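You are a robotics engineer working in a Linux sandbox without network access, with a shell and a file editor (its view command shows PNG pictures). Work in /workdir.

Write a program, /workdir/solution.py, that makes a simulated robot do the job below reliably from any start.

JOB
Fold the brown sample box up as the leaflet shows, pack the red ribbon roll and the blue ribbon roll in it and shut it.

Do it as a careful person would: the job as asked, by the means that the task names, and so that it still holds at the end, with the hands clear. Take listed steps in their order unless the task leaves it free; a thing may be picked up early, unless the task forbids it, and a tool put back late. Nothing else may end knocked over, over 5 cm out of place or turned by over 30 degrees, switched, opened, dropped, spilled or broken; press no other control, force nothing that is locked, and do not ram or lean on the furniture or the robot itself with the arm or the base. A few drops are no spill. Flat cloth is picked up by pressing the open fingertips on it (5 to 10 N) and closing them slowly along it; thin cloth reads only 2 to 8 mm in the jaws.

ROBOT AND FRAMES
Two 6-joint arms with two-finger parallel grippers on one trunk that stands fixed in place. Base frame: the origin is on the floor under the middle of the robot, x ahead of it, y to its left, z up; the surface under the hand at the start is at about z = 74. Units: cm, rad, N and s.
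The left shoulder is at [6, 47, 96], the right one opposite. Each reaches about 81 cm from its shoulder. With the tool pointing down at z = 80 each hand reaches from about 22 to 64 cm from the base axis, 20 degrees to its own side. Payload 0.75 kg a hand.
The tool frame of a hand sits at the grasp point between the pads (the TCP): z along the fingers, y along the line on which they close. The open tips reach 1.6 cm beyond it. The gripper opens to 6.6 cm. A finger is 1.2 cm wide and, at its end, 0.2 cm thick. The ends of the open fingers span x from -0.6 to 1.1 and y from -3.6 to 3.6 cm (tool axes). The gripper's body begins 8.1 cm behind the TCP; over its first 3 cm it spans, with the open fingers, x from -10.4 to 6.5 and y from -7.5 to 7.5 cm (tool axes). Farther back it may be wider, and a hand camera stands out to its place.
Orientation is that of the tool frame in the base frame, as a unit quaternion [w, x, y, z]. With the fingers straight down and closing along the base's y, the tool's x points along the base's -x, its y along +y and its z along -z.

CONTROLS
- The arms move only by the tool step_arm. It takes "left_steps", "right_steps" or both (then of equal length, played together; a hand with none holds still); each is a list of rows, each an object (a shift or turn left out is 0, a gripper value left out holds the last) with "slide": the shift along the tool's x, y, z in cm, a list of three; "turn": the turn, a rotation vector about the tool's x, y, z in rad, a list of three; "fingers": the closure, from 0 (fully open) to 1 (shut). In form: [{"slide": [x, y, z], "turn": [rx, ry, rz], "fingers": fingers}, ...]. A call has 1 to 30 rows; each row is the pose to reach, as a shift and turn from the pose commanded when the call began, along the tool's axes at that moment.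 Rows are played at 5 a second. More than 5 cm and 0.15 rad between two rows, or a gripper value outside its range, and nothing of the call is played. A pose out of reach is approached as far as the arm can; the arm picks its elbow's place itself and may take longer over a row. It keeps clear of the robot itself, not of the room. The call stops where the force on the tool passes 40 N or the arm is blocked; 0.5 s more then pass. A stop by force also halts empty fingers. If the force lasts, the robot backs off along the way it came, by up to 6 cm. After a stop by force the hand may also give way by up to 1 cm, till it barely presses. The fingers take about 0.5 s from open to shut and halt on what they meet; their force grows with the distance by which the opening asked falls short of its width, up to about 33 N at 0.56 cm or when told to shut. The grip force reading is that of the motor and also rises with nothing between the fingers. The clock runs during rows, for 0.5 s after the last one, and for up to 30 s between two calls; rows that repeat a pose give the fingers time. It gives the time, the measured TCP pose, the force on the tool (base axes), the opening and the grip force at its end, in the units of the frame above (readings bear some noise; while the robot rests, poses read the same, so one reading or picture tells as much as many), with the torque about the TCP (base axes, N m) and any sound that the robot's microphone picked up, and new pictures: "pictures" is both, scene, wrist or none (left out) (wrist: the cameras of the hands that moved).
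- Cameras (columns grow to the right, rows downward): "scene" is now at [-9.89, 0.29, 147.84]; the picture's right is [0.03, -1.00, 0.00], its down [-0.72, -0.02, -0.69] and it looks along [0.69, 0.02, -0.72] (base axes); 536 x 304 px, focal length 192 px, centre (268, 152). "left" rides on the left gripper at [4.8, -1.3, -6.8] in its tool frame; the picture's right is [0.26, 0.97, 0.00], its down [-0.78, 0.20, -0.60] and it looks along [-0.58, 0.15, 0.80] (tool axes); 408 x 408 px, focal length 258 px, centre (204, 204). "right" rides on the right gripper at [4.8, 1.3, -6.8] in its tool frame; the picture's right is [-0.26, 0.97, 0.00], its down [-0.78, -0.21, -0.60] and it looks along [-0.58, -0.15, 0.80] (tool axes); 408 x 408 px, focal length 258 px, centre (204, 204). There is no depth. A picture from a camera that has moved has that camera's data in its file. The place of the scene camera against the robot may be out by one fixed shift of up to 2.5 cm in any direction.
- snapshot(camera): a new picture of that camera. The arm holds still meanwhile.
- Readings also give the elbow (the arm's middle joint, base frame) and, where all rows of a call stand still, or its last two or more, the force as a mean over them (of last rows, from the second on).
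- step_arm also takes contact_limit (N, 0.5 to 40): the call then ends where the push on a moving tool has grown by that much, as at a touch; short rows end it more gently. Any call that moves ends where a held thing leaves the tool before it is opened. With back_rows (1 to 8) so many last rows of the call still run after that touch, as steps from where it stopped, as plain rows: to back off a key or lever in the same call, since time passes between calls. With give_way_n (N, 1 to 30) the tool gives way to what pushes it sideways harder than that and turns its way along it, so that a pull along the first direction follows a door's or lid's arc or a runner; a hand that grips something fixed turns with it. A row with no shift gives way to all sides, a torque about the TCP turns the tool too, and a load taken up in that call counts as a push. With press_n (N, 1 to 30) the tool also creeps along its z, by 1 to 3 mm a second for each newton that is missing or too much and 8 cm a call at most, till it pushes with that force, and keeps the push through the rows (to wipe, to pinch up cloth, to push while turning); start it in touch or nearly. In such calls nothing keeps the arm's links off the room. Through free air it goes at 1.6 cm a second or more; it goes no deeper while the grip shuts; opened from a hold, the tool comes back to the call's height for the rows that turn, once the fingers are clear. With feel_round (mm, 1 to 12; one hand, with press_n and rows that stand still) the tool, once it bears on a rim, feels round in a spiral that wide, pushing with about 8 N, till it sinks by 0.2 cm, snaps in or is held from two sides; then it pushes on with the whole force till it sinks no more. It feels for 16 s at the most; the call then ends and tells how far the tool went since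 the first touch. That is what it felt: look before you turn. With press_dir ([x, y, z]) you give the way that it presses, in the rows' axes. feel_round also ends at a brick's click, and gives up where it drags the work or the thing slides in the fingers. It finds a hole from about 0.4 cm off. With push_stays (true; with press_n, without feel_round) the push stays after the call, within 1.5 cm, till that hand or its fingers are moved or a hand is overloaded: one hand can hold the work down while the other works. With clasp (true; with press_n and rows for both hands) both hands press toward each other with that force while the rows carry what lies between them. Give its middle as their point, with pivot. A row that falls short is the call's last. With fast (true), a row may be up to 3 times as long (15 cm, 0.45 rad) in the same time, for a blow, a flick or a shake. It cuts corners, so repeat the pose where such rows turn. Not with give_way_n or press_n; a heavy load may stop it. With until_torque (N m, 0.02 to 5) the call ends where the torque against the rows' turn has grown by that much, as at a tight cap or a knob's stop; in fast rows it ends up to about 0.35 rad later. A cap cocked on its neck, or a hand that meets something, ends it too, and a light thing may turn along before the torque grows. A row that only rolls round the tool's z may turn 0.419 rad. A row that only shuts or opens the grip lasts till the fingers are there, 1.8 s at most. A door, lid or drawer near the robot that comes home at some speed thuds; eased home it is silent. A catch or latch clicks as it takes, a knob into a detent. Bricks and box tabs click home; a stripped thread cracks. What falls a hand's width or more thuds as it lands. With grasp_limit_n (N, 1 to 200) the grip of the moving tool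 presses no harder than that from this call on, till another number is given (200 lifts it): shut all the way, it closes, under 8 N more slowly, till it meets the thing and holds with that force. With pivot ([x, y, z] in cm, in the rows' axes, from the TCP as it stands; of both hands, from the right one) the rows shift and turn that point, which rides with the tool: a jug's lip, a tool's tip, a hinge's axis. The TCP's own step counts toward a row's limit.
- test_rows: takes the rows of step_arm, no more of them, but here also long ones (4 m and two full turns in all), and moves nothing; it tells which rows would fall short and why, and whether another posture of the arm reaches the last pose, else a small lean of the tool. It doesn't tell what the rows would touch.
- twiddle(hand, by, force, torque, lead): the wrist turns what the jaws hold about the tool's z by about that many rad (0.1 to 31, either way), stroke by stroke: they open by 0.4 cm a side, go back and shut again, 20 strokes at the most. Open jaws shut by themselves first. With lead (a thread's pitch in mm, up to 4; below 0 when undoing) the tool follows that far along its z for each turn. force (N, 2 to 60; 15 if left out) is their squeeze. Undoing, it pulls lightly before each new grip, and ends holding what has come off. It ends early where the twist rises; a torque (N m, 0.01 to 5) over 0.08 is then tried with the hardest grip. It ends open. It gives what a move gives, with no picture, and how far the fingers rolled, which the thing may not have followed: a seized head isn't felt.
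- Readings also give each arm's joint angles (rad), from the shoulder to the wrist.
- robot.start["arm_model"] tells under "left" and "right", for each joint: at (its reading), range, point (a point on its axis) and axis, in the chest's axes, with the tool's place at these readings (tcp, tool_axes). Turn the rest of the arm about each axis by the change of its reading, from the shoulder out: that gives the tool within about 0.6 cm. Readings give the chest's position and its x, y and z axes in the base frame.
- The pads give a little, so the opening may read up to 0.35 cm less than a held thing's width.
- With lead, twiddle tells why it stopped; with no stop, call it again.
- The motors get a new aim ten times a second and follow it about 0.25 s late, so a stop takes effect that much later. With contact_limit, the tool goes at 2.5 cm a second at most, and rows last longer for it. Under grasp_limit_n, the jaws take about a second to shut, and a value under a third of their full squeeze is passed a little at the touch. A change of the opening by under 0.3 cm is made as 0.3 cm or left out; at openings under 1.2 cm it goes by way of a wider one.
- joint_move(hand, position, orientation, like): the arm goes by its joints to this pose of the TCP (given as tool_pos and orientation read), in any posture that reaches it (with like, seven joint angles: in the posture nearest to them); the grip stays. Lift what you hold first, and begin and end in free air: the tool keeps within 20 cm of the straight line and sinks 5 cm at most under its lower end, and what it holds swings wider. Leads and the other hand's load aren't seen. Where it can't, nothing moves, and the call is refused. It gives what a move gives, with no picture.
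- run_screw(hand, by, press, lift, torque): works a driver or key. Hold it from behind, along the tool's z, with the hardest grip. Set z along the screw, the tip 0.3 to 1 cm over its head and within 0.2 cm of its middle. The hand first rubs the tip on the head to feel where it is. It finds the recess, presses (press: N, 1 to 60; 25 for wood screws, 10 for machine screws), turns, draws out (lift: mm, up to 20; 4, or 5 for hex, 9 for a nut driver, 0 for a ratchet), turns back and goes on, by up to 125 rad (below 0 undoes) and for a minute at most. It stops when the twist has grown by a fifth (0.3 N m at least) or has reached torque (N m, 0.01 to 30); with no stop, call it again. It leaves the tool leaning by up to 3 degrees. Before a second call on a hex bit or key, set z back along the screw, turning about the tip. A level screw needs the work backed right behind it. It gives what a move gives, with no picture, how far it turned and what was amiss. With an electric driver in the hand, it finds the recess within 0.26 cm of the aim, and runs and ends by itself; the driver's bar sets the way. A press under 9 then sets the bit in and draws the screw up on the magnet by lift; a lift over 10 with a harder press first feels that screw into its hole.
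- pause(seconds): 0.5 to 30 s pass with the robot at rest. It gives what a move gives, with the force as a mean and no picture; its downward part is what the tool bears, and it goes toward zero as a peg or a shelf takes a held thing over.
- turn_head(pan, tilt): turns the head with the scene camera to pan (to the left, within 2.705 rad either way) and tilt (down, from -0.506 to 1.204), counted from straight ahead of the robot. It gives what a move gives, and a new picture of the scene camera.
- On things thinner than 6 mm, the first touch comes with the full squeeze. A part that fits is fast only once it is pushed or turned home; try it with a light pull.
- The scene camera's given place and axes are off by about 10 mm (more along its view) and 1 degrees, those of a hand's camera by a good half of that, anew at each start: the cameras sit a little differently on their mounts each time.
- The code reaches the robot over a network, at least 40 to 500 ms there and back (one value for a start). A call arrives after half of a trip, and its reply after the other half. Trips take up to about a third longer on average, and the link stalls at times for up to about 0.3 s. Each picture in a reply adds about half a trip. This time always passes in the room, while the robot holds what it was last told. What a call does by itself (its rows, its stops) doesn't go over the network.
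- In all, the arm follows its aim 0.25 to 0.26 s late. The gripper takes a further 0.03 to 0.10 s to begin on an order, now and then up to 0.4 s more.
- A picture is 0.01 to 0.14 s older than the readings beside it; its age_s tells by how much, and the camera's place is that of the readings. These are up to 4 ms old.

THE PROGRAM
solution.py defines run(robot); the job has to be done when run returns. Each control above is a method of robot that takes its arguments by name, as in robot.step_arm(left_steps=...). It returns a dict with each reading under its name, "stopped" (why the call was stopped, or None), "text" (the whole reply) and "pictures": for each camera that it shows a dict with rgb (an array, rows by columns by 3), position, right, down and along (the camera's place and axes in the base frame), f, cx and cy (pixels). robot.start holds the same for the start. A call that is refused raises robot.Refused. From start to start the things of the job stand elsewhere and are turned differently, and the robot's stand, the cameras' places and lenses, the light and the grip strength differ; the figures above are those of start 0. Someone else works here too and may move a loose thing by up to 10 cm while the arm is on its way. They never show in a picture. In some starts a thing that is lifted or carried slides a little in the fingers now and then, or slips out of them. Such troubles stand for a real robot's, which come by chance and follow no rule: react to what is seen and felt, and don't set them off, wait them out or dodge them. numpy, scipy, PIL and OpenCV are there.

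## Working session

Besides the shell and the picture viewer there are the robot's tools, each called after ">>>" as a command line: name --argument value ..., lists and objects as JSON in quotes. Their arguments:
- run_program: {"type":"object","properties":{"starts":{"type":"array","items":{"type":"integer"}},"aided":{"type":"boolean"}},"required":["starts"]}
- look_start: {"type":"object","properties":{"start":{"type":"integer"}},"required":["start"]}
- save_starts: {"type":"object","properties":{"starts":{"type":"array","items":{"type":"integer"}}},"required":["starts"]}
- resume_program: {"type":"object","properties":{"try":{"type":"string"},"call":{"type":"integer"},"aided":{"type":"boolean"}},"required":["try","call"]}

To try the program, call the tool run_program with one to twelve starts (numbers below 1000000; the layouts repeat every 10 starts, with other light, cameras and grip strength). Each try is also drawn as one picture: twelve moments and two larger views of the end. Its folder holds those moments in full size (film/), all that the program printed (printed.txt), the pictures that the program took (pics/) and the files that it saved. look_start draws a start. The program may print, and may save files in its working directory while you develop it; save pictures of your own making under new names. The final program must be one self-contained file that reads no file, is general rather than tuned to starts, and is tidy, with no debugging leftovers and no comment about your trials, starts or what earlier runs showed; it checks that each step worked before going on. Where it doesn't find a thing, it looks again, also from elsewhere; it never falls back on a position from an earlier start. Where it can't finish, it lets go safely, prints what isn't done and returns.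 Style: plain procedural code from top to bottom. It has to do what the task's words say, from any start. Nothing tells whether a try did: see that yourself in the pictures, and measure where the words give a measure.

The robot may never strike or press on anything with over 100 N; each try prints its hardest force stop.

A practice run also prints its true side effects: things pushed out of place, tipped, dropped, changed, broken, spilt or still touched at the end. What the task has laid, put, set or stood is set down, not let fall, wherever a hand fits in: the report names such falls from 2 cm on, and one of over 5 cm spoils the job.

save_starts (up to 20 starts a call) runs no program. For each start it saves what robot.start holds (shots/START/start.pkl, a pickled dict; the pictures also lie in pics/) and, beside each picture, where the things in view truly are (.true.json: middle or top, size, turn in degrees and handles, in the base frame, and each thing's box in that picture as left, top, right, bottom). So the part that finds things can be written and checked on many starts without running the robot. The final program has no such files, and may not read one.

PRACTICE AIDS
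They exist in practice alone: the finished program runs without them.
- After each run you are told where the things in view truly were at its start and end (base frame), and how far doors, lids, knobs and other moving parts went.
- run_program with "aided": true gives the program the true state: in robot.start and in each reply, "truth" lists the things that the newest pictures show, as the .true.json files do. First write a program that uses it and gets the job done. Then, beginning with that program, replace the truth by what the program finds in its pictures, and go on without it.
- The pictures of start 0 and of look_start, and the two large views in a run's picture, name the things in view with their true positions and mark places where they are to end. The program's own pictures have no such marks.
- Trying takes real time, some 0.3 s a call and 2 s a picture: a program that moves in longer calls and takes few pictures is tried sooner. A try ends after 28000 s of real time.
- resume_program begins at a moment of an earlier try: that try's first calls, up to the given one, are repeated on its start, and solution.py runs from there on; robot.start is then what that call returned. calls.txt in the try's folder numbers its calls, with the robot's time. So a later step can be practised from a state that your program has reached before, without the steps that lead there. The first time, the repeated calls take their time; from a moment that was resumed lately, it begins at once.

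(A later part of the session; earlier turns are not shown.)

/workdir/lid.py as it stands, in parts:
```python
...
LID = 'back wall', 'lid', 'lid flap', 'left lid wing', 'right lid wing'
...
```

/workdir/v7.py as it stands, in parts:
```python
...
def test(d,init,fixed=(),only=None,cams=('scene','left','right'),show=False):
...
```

View /workdir/v/a.png

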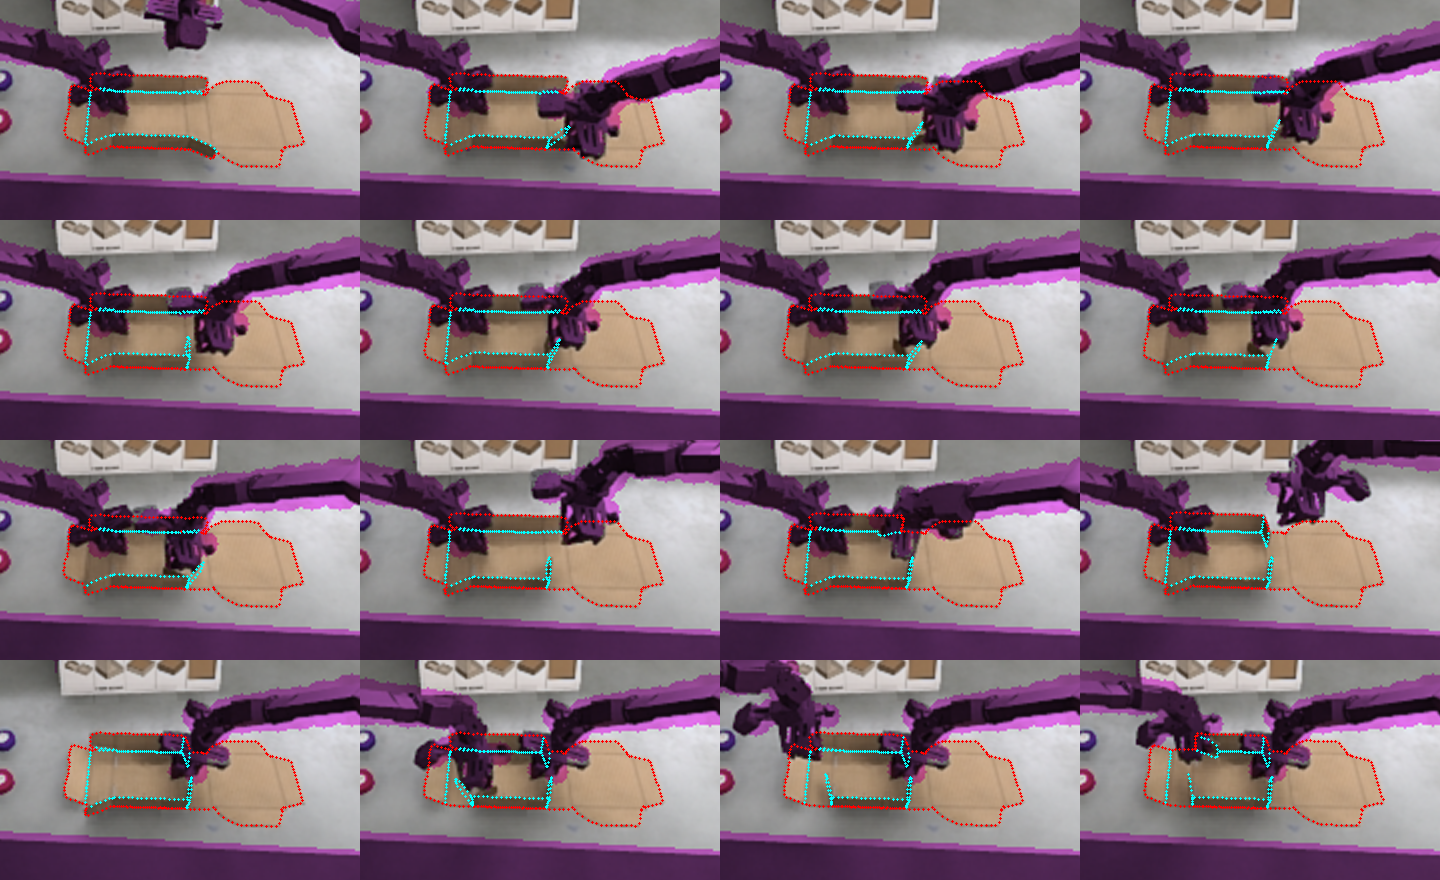

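```bash
cd /workdir && cat > v8.py <<'E'
from v7 import *
F=('LS','RS','FW','WT','IW','LFE','RFE')
base=dict(LS=90,RS=90,FW=90,WT=88,IW=91,LFE=90,RFE=90,LBE=82,RBE=82,LW=94,RW=98,FL=98)
test('063_start1',base,F,cams=('scene',))
test('062_start1',dict(base,BW=45,LID=46,FL=52),F,cams=('scene',))
test('062_start1',dict(base,BW=45,LID=46,FL=52),F)
E
python v8.py | tail -n +4
```

```text
1 1 [-0.2  0.1] -1.4 FL=98(-5) [0.97 0.03] 0.4s
10 2 [-0.2  0.1] -0.6 FL=98(-5) RBE=82(-5) [0.81 0.04] 0.7s
24 1 [-0.4  1.7] -0.8 BW=51(-15) LID=30(+10) FL=39(+62) LBE=86(-13) [0.71 0.12] 0.6s
29 1 [-0.2 -0. ] 0.1 FL=68(-6) RW=98(+5) [0.87 0.02] 0.7s
34 1 [-0.2 -0.2] -0.1 BW=28(+6) LID=27(-7) [0.85 0.02] 0.6s
37 1 [-0.2 -0. ] -0.0 FL=69(-8) [0.82 0.02] 0.9s
40 1 [-0.2  0. ] -0.1 RBE=82(-8) RW=98(+25) [0.74 0.03] 0.9s
43 1 [-0.2  0. ] -0.1  [0.76 0.01] 0.5s
49 1 [-0.2 -0.1] -0.6 BW=43(+6) LID=19(-8) [0.92 0.02] 0.9s
63 1 [-0.2 -0. ] -0.3 FL=69(-6) LBE=84(-6) [0.92 0.04] 0.4s
76 1 [-0.3 -0.1] 0.4 FL=69(-5) [0.77 0.07] 0.4s
84 1 [-0.2  0.1] -0.6 LID=20(-5) [0.86 0.08] 0.5s
88 1 [-0.2  0.2] -1.5 RBE=86(-5) LBE=87(+10) [0.8  0.09] 0.8s
92 1 [-0.2  0.1] -1.3  [0.79 0.09] 0.8s
96 1 [-0.2  0. ] -1.1 FL=70(-8) [0.82 0.06] 0.7s
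100 1 [-0.2  0. ] -1.2 FL=70(-10) [0.88 0.04] 0.7s
104 1 [-0.2 -0. ] -0.7 RW=98(+32) [0.93 0.02] 0.7s
108 1 [-0.2 -0. ] -0.4 RW=98(+26) [0.93 0.03] 0.6s
112 1 [-0.2 -0.1] -0.5 RW=98(+26) [0.93 0.03] 0.6s
117 1 [-0.2 -0.1] -0.5 RW=98(+26) [0.93 0.03] 0.7s
121 1 [-0.2 -0.1] -0.3 RW=98(+27) [0.93 0.02] 0.7s
125 1 [-0.2 -0.1] -0.1 FL=113(-7) RW=98(+26) [0.9  0.03] 0.6s
129 1 [-0.2 -0.1] -0.2 RW=98(+26) [0.89 0.03] 0.6s
133 1 [-0.2 -0.1] -0.5 FL=103(+4) RW=98(+26) [0.9  0.02] 0.8s
137 1 [-0.3  0. ] -0.7 FL=123(-29) RBE=86(+6) RW=98(+28) [0.89 0.03] 1.0s
141 1 [-0.2 -0. ] -0.6 FL=91(+5) RW=97(-40) [0.91 0.04] 0.7s
147 1 [-0.2  0.1] -0.2 LID=51(-5) RBE=86(-6) [0.79 0.09] 0.8s
1 1 [-0.2  0.1] -0.5 FL=69(-10) RBE=86(-6) LBE=86(-7) LW=94(-14) [0.94 0.03] 0.8s
8 1 [-0.2  0.2] -0.7 FL=69(-6) LBE=87(-7) [0.93 0.03] 0.8s
12 1 [-0.2  0.1] -1.5 FL=69(-13) [0.94 0.03] 0.8s
16 1 [-0.3  0.1] -1.1 FL=69(-8) [0.94 0.03] 0.5s
20 1 [-0.3  0.2] -0.6 FL=69(-13) RW=96(+9) [0.95 0.02] 0.8s
24 1 [-0.3  0.2] -0.6 FL=69(-14) LW=95(-4) [0.94 0.03] 0.8s
28 1 [-0.3  0.2] -0.8 FL=69(-8) RW=102(+15) [0.95 0.02] 0.7s
32 2 [-0.3  0.2] -0.7 FL=69(-10) RW=101(+37) [0.95 0.03] 1.1s
39 1 [-0.2  0.3] 0.0 RBE=87(-17) RW=98(+27) [0.94 0.02] 0.6s
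43 1 [-0.3  0.2] -0.1 FL=69(+11) RW=98(+26) [0.93 0.03] 0.6s
47 1 [-0.3  0.3] 0.3 FL=69(+29) RBE=87(-17) RW=98(+26) [0.93 0.03] 0.6s
51 1 [-0.2  0.1] -0.2 FL=94(+8) RW=98(+27) [0.91 0.03] 0.6s
55 1 [-0.2  0.2] 0.0 FL=95(+4) RW=98(+27) [0.91 0.03] 0.6s
59 1 [-0.2  0.2] -0.1 FL=93(+6) RW=98(+27) [0.91 0.03] 0.6s
64 1 [-0.3  0.1] -0.2 FL=99(+6) RW=98(+27) [0.91 0.03] 0.7s
68 2 [-0.3  0.2] -0.8 BW=90(-4) FL=90(-18) RBE=87(+5) RW=97(+27) LW=95(+27) [0.89 0.04] 1.6s
1 3 [-0.   0.1] -0.0 BW=51(-5) LID=46(+5) FL=69(-18) LBE=86(-5) [0.79 0.07] 0.8s
8 3 [-0.2  0.2] -0.1 LID=50(-6) FL=69(+5) [0.79 0.1 ] 0.8s
12 3 [-0.1 -0.1] -0.9 BW=65(-5) FL=69(-13) [0.82 0.1 ] 1.5s
16 3 [-0.2 -0.1] -0.6 BW=68(-5) FL=69(-9) [0.82 0.1 ] 0.8s
20 3 [-0.2  0. ] -0.5 BW=72(-6) LID=58(+5) FL=69(-17) [0.82 0.09] 1.6s
24 3 [-0.1  0. ] -0.5 BW=75(-6) LID=58(+5) FL=69(-25) LW=95(-7) [0.82 0.1 ] 1.5s
28 3 [-0.1  0. ] -0.3 BW=77(-6) LID=58(+4) FL=69(-17) RW=102(+7) [0.83 0.09] 1.9s
32 6 [-0.2 -0. ] -0.6 BW=81(-6) FL=69(-13) RW=101(+37) [0.83 0.09] 3.6s
39 3 [-0.  -0.2] -1.0 RBE=87(-10) RW=98(+28) [0.83 0.1 ] 1.9s
43 3 [-0.  -0.3] -0.2 RW=98(+28) [0.79 0.12] 1.9s
47 3 [-0.  -0.4] -0.6 RW=98(+27) LBE=87(+5) [0.84 0.09] 2.0s
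51 3 [-0.  0.] -0.8 FL=94(-9) RBE=87(-7) RW=98(+28) [0.81 0.09] 1.9s
55 3 [-0.  -0.1] -1.5 RBE=87(-6) RW=98(+28) [0.81 0.08] 1.8s
59 3 [-0.1 -0.1] -1.8 RBE=87(-6) RW=98(+28) [0.81 0.08] 1.5s
64 3 [-0.2 -0.1] -2.0 RBE=87(-5) RW=98(+28) [0.81 0.08] 1.7s
68 6 [-0.1 -0. ] -1.3 FL=90(-19) RBE=87(-6) LW=95(-50) [0.86 0.09] 5.1s
```

View /workdir/v/a.png

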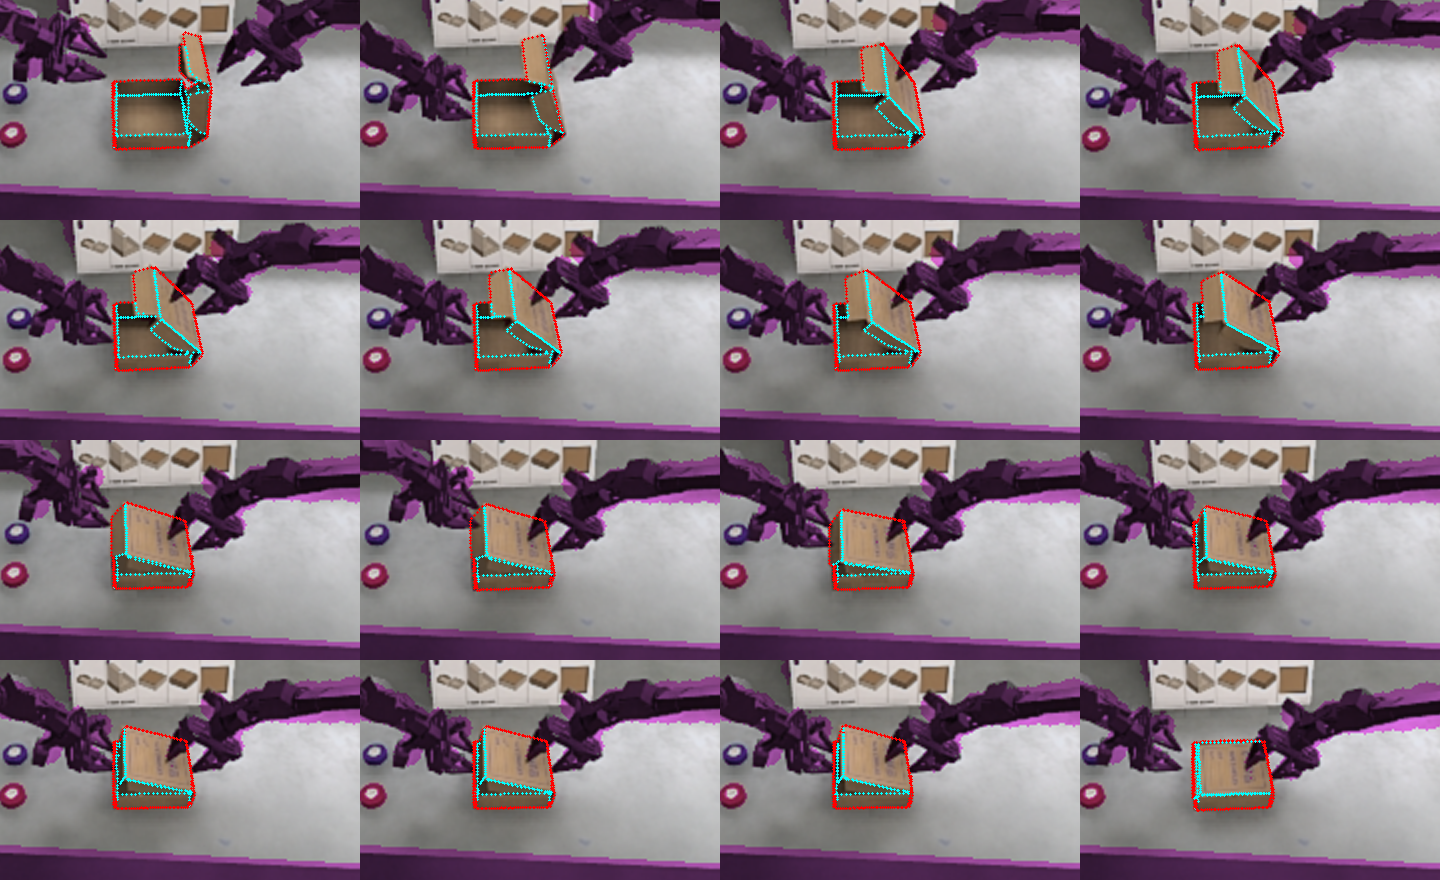

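```bash
cd /workdir && ls && wc -l *.py
```

```text
an.py
ba.py
box.py
cal.py
cs.py
dev.py
e1.py
e2.py
e3.py
e4.py
e5.py
e6.py
e7.py
fing.py
front.py
hook.py
k1.py
lg.py
lib.py
lid.py
look.py
mk.sh
mont.py
motion.py
o1.py
o2.py
o3.py
o4.py
o5.py
off.py
pack.py
pics
runs
see.py
shots
sol_study.py
solution.py
st1.txt
st2.txt
start0
steps.py
study.py
t1.py
top.py
top2.py
top3.py
tpl.pkl
tru.py
v
v1.py
v2.py
v3.py
v4.py
v5.py
v6.py
v7.py
v8.py
vw.py
x1.py
x2.py
x3.py
x4.py
x5.py
x6.py
x7.py
    23 an.py
    75 ba.py
   101 box.py
    23 cal.py
    26 cs.py
   205 dev.py
    19 e1.py
    23 e2.py
    13 e3.py
     8 e4.py
    33 e5.py
    31 e6.py
    17 e7.py
    55 fing.py
   264 front.py
    53 hook.py
    28 k1.py
    13 lg.py
   163 lib.py
    86 lid.py
   208 look.py
    17 mont.py
   145 motion.py
     6 o1.py
    12 o2.py
    14 o3.py
     6 o4.py
     4 o5.py
    15 off.py
    48 pack.py
   281 see.py
  1088 sol_study.py
  1580 solution.py
   218 steps.py
    34 study.py
    18 t1.py
    16 top.py
    12 top2.py
    10 top3.py
    19 tru.py
    28 v1.py
     9 v2.py
     7 v3.py
    11 v4.py
    30 v5.py
    20 v6.py
    30 v7.py
     6 v8.py
    15 vw.py
    13 x1.py
    53 x2.py
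    16 x3.py
    10 x4.py
    10 x5.py
     7 x6.py
    13 x7.py
  5288 total
```

```bash
cd /workdir && cat lib.py motion.py box.py
```

```text
import re
from types import SimpleNamespace

import cv2
import numpy as np
from scipy.spatial.transform import Rotation

HANDS = ('left', 'right')
OTHER = {'left': 'right', 'right': 'left'}
MIRROR = {'left': -1, 'right': 1}
TABLE = 74.0
DECK = 18., 83.                         # front and top of the robot's own deck
CHART = 90, 140                         # extent of the maps of the table
UP = np.array([0., 0., 1.])
TIP = np.array([.39, 0., 1.6])          # midway between the fingertips, tool frame
FULL_GAP = 6.6
SAG = np.radians([.3, .16, .17, .3, .3, 0])         # give of each joint per N m
DRAG = np.radians([.22, .75, .55, .3, .3, .35])     # lag of each joint from friction
S = SimpleNamespace()                   # what is known of robot and work


class GiveUp(Exception):
    pass


# ---------------------------------------------------------------- geometry

def vec(*a):
    return np.array(a, float)


def unit(v):
    return v / np.linalg.norm(v)


def rot(v):
    return cv2.Rodrigues(np.asarray(v, float))[0]


def rotvec(R):
    return Rotation.from_matrix(R).as_rotvec()


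def about(axis, degrees):
    return rot(np.asarray(axis, float) * np.radians(degrees))


def rz(a):
    c, s = np.cos(a), np.sin(a)
    return np.array([[c, -s, 0], [s, c, 0], [0, 0, 1]])


def ry(a):
    c, s = np.cos(a), np.sin(a)
    return np.array([[c, 0, s], [0, 1, 0], [-s, 0, c]])


def frame(z, y):
    """Tool orientation with the fingers along z, closing along y."""
    z = unit(np.asarray(z, float))
    y = unit(y - z * (y @ z))
    return np.array([np.cross(y, z), y, z]).T


# ---------------------------------------------------------------- arm model

def read_arm(model):
    point, at = np.array(model['point']), model['at']
    upper, fore = point[3] - point[1], point[5] - point[3]
    radial = np.cross(model['axis'][1], UP)
    return SimpleNamespace(
        shoulder=point[1] + np.round(S.now['chest position']),
        upper=np.linalg.norm(upper), fore=np.linalg.norm(fore),
        hand=np.linalg.norm(model['tcp'] - point[5]),
        bend=np.arctan2(upper @ radial, upper[2]) - at[1],
        limits=np.delete(model['range'], 2, 0), offset=np.zeros(6), gap=FULL_GAP)


def chain(h, q):
    """TCP, orientation, and a point on each joint's axis with that axis."""
    arm, s = S.arm[h], MIRROR[h]
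    waist = rz(s * q[0])
    fore = waist @ ry(q[1] + q[2])
    rolled = fore @ rz(s * q[3])
    R = rolled @ ry(q[4]) @ rz(s * q[5])
    elbow = arm.shoulder + arm.upper * (waist @ ry(q[1] + arm.bend))[:, 2]
    wrist = elbow + arm.fore * fore[:, 2]
    points = np.array([arm.shoulder, arm.shoulder, elbow, wrist, wrist, wrist])
    axes = np.array([s * UP, waist[:, 1], waist[:, 1], s * fore[:, 2], rolled[:, 1], s * R[:, 2]])
    return wrist + arm.hand * R[:, 2], R, points, axes


def solve(h, tip, R):
    """Joint angles that put the fingertips there, or None if too far."""
    arm, s = S.arm[h], MIRROR[h]
    w = tip - R @ TIP - arm.hand * R[:, 2] - arm.shoulder
    d = np.linalg.norm(w)
    if not 8 < d < arm.upper + arm.fore:
        return None
    azimuth, line = np.arctan2(w[1], w[0]), np.arccos(w[2] / d)
    a1 = line - np.arccos((d * d + arm.upper ** 2 - arm.fore ** 2) / (2 * d * arm.upper))
    a2 = line + np.arccos((d * d + arm.fore ** 2 - arm.upper ** 2) / (2 * d * arm.fore))
    m = (rz(azimuth) @ ry(a2)).T @ R
    return vec(s * azimuth, a1 - arm.bend, a2 - a1 + arm.bend, s * np.arctan2(m[1, 2], m[0, 2]),
               np.arccos(np.clip(m[2, 2], -1, 1)), s * np.arctan2(m[2, 1], -m[2, 0]))


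def ease(h, q):
    """How far (rad) the posture is from a joint's end, a stretched elbow or a straight wrist."""
    if q is None:
        return -1.
    low, high = S.arm[h].limits.T
    return min((q - low).min(), (high - q).min(), (q[2] - .3) / 2, q[4] - .2)


def weight_torque(h, q):
    p, R, points, axes = chain(h, q)
    masses = ((.8, .3 * points[1] + .7 * points[2], 1), (.32, .75 * points[2] + .25 * points[3], 2),
              (.41, .22 * points[2] + .78 * points[3], 3), (.12, points[4], 4),
              (.55, p - 11 * R[:, 2] - 1.5 * R[:, 0], 5))
    torque = np.zeros(6)
    for mass, centre, last in masses:
        moment = np.cross(centre - points[:last + 1], -.0981 * mass * UP)
        torque[:last + 1] += (moment * axes[:last + 1]).sum(1)
    return torque


def hand_balls(gap):
    """The hand as balls (x, y, z, radius) in the tool frame."""
    balls = [(0, y, -9.8, 1.9) for y in (-6, -4, -2, 0, 2, 4, 6)]
    balls += [(0, 0, z, 3.3) for z in (-13, -16.5, -20)]
    balls += [(-4.5, 0, -12, 2.6), (-7.7, 0, -11, 3), (2.5, 0, -9.5, 2.2), (4.8, 0, -8.2, 2.5)]
    for s in (-1, 1):
        balls += [(x, s * (gap / 2 + y), z, r) for x, y, z, r in
                  ((.3, .5, -.2, 1), (.15, .8, -2, 1.55), (-.8, 1.3, -4.2, 1.6), (.8, 1.3, -4.2, 1.6),
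                   (-1.4, 1.7, -6.8, 1.9), (1.1, 1.7, -6.8, 1.9))]
    return np.array(balls, float)


def arm_balls(h, q, gap):
    p, R, points, _ = chain(h, q)
    hand = hand_balls(gap)
    hand[:, :3] = hand[:, :3] @ R.T + p
    fore = [(*(points[3] + k * (points[2] - points[3])), 3) for k in (.15, .3, .45, .6)]
    return np.vstack([hand, fore])


def ball_gap(a, b):
    return (np.linalg.norm(a[:, None, :3] - b[None, :, :3], axis=2) - a[:, None, 3] - b[None, :, 3]).min()


def mapped(chart, points):
    """A map of the table, one cell to the cm, read at these points."""
    cells = np.clip(np.round(np.atleast_2d(points)[:, :2]) + (0, CHART[1] // 2), 0, np.subtract(CHART, 1)).astype(int)
    return chart[cells[:, 0], cells[:, 1]]


def room_gap(balls):
    """Clearance of a hand, fingers aside, from the table, the robot's deck and what stands behind the work."""
    body = balls[balls[:, 3] > 1.85]
    deck = np.hypot(np.maximum(body[:, 0] - DECK[0], 0), np.maximum(body[:, 2] - DECK[1], 0))
    behind = mapped(S.elbow_room, body) + (body[:, 2] - TABLE) / 3
    return (np.min([body[:, 2] - TABLE, deck, behind], 0) - body[:, 3]).min()


# ---------------------------------------------------------------- moving

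def call(name, **arguments):
    reply = getattr(S.robot, name)(**arguments)
    if 't' in reply:
        S.now = reply
    return reply


def joints(h):
    return np.delete(S.now[h + '_joint angles'], 2)


def tips(h):
    """Where the fingertips are, and how the hand is turned."""
    p, R = chain(h, joints(h) + S.arm[h].offset)[:2]
    return p + R @ TIP, R


def gap(h):
    return S.now[h + '_finger_gap']


def push(h):
    return S.now[h + '_force'][2]


def take_stock(h):
    """Start afresh from the measured pose."""
    arm = S.arm[h]
    arm.q, arm.lag, arm.pose = joints(h), np.zeros(6), tips(h)
    arm.sent, arm.lead = chain(h, arm.q)[:2], np.zeros(3)


def command(h, tip, R):
    """The pose to ask for so that the soft arm gets its fingertips there."""
    arm = S.arm[h]
    q = solve(h, tip, R)
    if q is None:
        raise GiveUp('a place is out of reach of the %s arm' % h)
    q = q - arm.offset
    arm.lag = np.clip(arm.lag + (q - arm.q) / .002, -1, 1)
    arm.q, arm.pose = q, (tip, R)
    return chain(h, q - SAG * weight_torque(h, q) + DRAG * arm.lag)[:2]


def goto(h, tip, R):
    """A move by the joints through free air."""
    arm = S.arm[h]
    first, sent = joints(h), command(h, tip, R)
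    arm.lead = np.zeros(3)
    try:
        reply = call('joint_move', hand=h, position=sent[0].tolist(), like=np.insert(arm.q, 2, 0).tolist(),
                     orientation=np.roll(Rotation.from_matrix(sent[1]).as_quat(), 1).tolist())
    except S.robot.Refused:
        steps = np.linspace(first, arm.q, int(np.abs(arm.q - first).max() / .1) + 2)[1:-1]
        play(h, between(arm.sent, [chain(h, q)[:2] for q in steps] + [sent], 4, 8), None, 1)
        return
    arm.sent = sent
    if reply['stopped']:
        take_stock(h)


def between(start, way, step, degrees):
    poses, (p0, R0) = [], start
    for p, R in way:
        turn = rotvec(R0.T @ R)
        n = int(max(np.linalg.norm(p - p0) / step, np.degrees(np.linalg.norm(turn)) / degrees) + .999) or 1
        poses += [(p0 + (p - p0) * k / n, R0 @ rot(turn * k / n)) for k in range(1, n + 1)]
        p0, R0 = p, R
    return poses


def play(h, poses, gaps, hold, press=0, **options):
    """Send commanded poses as rows; False if a force stopped them."""
    arm = S.arm[h]
    gaps = np.broadcast_to(arm.gap if gaps is None else gaps, len(poses))
    rows = list(zip(poses, gaps))
    rows += rows[-1:] * hold
    while rows:
        (p0, R0), part = arm.sent, rows[:30]
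        steps = [{'slide': (R0.T @ (p - p0)).tolist(), 'turn': rotvec(R0.T @ R).tolist(),
                  'fingers': float(np.clip(1 - g / FULL_GAP, 0, 1))} for (p, R), g in part]
        if press:
            options.update(press_n=float(press), press_dir=(tips(h)[1].T @ -UP).tolist())
        stopped = call('step_arm', **{h + '_steps': steps}, **options)['stopped'] or ''
        row = re.search(r'row (\d+)', stopped)
        done = min(max(int(row[1]), 1), len(part)) if row else len(part)
        arm.sent, arm.gap = part[done - 1]
        rows = rows[done:]
        if stopped and 'left the tool' not in stopped:
            take_stock(h)
            return False
    return True


def follow(h, way, step=3., degrees=6., gaps=None, hold=0, **options):
    """Take the fingertips through these poses."""
    poses = [command(h, *pose) for pose in between(S.arm[h].pose, way, step, degrees)]
    return play(h, poses, gaps, hold, **options)


def nudge(h, way=None, press=0, gaps=None, hold=0, **options):
    """Rows counted from the last aim, for work in touch; with press the force sets the height."""
    arm = S.arm[h]
    (tip0, R0), (p0, sent) = arm.pose, arm.sent
    way = way or [arm.pose]
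    poses = [(p0 + sent @ R0.T @ (tip - tip0 - (R - R0) @ TIP), sent @ R0.T @ R) for tip, R in way]
    arm.pose = way[-1]
    return play(h, poses, gaps, hold, press, **options)


def swung(pose, point, axis, degrees):
    turn = about(axis, degrees)
    return point + turn @ (pose[0] - point), turn @ pose[1]


def swing(h, point, axis, degrees, step):
    n = int(abs(degrees) / step + .999) or 1
    return [swung(S.arm[h].pose, point, axis, degrees * k / n) for k in range(1, n + 1)]


def lift(h, rise, gaps=None):
    tip, R = S.arm[h].pose
    nudge(h, between((tip, R), [(tip + rise * UP, R)], 1.5, 6), gaps=gaps)
    goto(h, *tips(h))


def drifting(poses, shift):
    return [(p + shift * (k + 1) / len(poses), R) for k, (p, R) in enumerate(poses)]


def slide(h, shift, press, rows=4, **options):
    return nudge(h, drifting([S.arm[h].pose] * rows, shift), press, **options)


def bear_down(h, force):
    """Touch down and press. The arm is drawn in meanwhile, or its give would shove the work away."""
    home = unit((S.arm[h].shoulder - tips(h)[0]) * (1, 1, 0))
    nudge(h, press=6, hold=7)
    steps = int((force - 6) / 9 + .999)
    for k in range(1, steps + 1):
        slide(h, home * .05 * (force - 6) / steps, 6 + (force - 6) * k / steps, 3, hold=1)


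# ---------------------------------------------------------------- the box

def mirrored(half):
    return half + [(-x, y) for x, y in half[::-1]]


def make_panels():
    """The blank: x across, y towards the lid. Each panel has a parent, a point on its crease,
    the way it sticks out from there, and an outline."""
    panels = {
        'floor': (None, (0, 0), (0, 0), mirrored([(7.6, -8.15), (7.6, 8.15)])),
        'front wall': ('floor', (0, -8.15), (0, -1), mirrored([(7.7, -13.1), (7.7, -8.15)])),
        'wall top': ('front wall', (0, -13.1), (0, -1), mirrored([(7.45, -13.75), (7.45, -13.1)])),
        'inner wall': ('wall top', (0, -13.75), (0, -1), mirrored([(7.1, -18.5), (7.39, -13.75)])),
        'back wall': ('floor', (0, 8.15), (0, 1), mirrored([(7.7, 8.15), (7.7, 13.05)])),
        'lid': ('back wall', (0, 13.05), (0, 1), mirrored([(7.3, 13.05), (7.3, 28.3)])),
        'lid flap': ('lid', (0, 28.3), (0, 1), mirrored([(6.82, 28.3), (5.55, 32.69)]))}
    for name, s in (('right', 1), ('left', -1)):
        side = name + ' side'
        for key, parent, crease, out, outline in (
                (side, 'floor', (7.6, 0), (1, 0), [(7.6, -7.85), (12.6, -7.85), (12.6, 7.85), (7.6, 7.85)]),
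                (name + ' front ear', side, (10.15, -7.85), (0, -1),
                 [(7.9, -13.83), (11.41, -13.83), (12.4, -11.83), (12.4, -7.85), (7.9, -7.85)]),
                (name + ' back ear', side, (10.15, 7.85), (0, 1),
                 [(7.9, 7.85), (12.4, 7.85), (12.4, 11.58), (11.41, 13.58), (7.9, 13.58)]),
                (name + ' lid wing', 'lid', (7.3, 22.3), (1, 0),
                 [(7.3, 13.6), (8.2, 14.1), (9, 14.68), (10, 15.9), (11.32, 18.31), (11.32, 26.3), (7.3, 27.9)])):
            panels[key] = (parent, (s * crease[0], crease[1]), (s * out[0], out[1]),
                           [(s * x, y) for x, y in outline][::s])
    for name, (parent, crease, out, outline) in panels.items():
        crease, out = vec(*crease, CARD / 2), vec(*out, 0)
        outline = np.array([(x, y, CARD / 2) for x, y in outline])
        panels[name] = SimpleNamespace(parent=parent, crease=crease, out=out, axis=np.cross(out, UP),
                                       outline=outline, width=((outline - crease) @ out).max())
    return panels


CARD = .3
ROLL_WIDTH, ROLL_HEIGHT = 5.6, 1.9
COLOURS = 'red', 'blue'
SIDES = {1: 'right', -1: 'left'}
PANELS = make_panels()


def panel_frames(place, angles):
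    """Turn and shift that take each panel from the flat blank to where it is."""
    frames = {'floor': (rz(place[2]), vec(place[0], place[1], TABLE))}
    for name, panel in PANELS.items():
        if panel.parent:
            R, p = frames[panel.parent]
            fold = about(panel.axis, angles[name])
            frames[name] = R @ fold, p + R @ (panel.crease - fold @ panel.crease)
    return frames


def at(x, y, z=0.):
    """A point given in the box's own axes."""
    return rz(S.place[2]) @ vec(x, y, z) + vec(S.place[0], S.place[1], TABLE)


def way(x, y, z=0.):
    return rz(S.place[2]) @ vec(x, y, z)


def crease_of(name):
    """Middle of a panel's crease, its outward way when unfolded, and its axis."""
    panel = PANELS[name]
    R, p = panel_frames(S.place, S.angles)[panel.parent]
    return p + R @ panel.crease, R @ panel.out, R @ panel.axis


def work_balls(without=()):
    """Raised card edges and loose rolls, as balls."""
    points = []
    for name, (R, p) in panel_frames(S.place, S.angles).items():
        if name not in without:
            corners = PANELS[name].outline @ R.T + p
            for a, b in zip(corners, np.roll(corners, 1, 0)):
                points += list(np.linspace(a, b, int(np.linalg.norm(b - a) / 2) + 2))
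    balls = [(*p, .2) for p in points if p[2] > TABLE + .8]
    return np.array(balls + [(*p, TABLE, 3.2) for p in S.rolls.values()] + [(0, 0, 0, 0)])


def comfort(h, poses, opening, obstacles, other=None):
    """The least margin (cm, or tenths of a rad) along these poses."""
    least, last = 9., None
    for pose in poses:
        q = solve(h, *pose)
        least = min(least, 10 * ease(h, q))
        if least < 0:
            return least
        if last is not None and np.abs(q - last).max() > 1.6:
            return -1.
        last = q
        balls = arm_balls(h, q, opening)
        least = min(least, room_gap(balls), ball_gap(balls[balls[:, 3] > 1.85], obstacles))
        if other is not None:
            least = min(least, ball_gap(balls, other) - 1)
    return least
```

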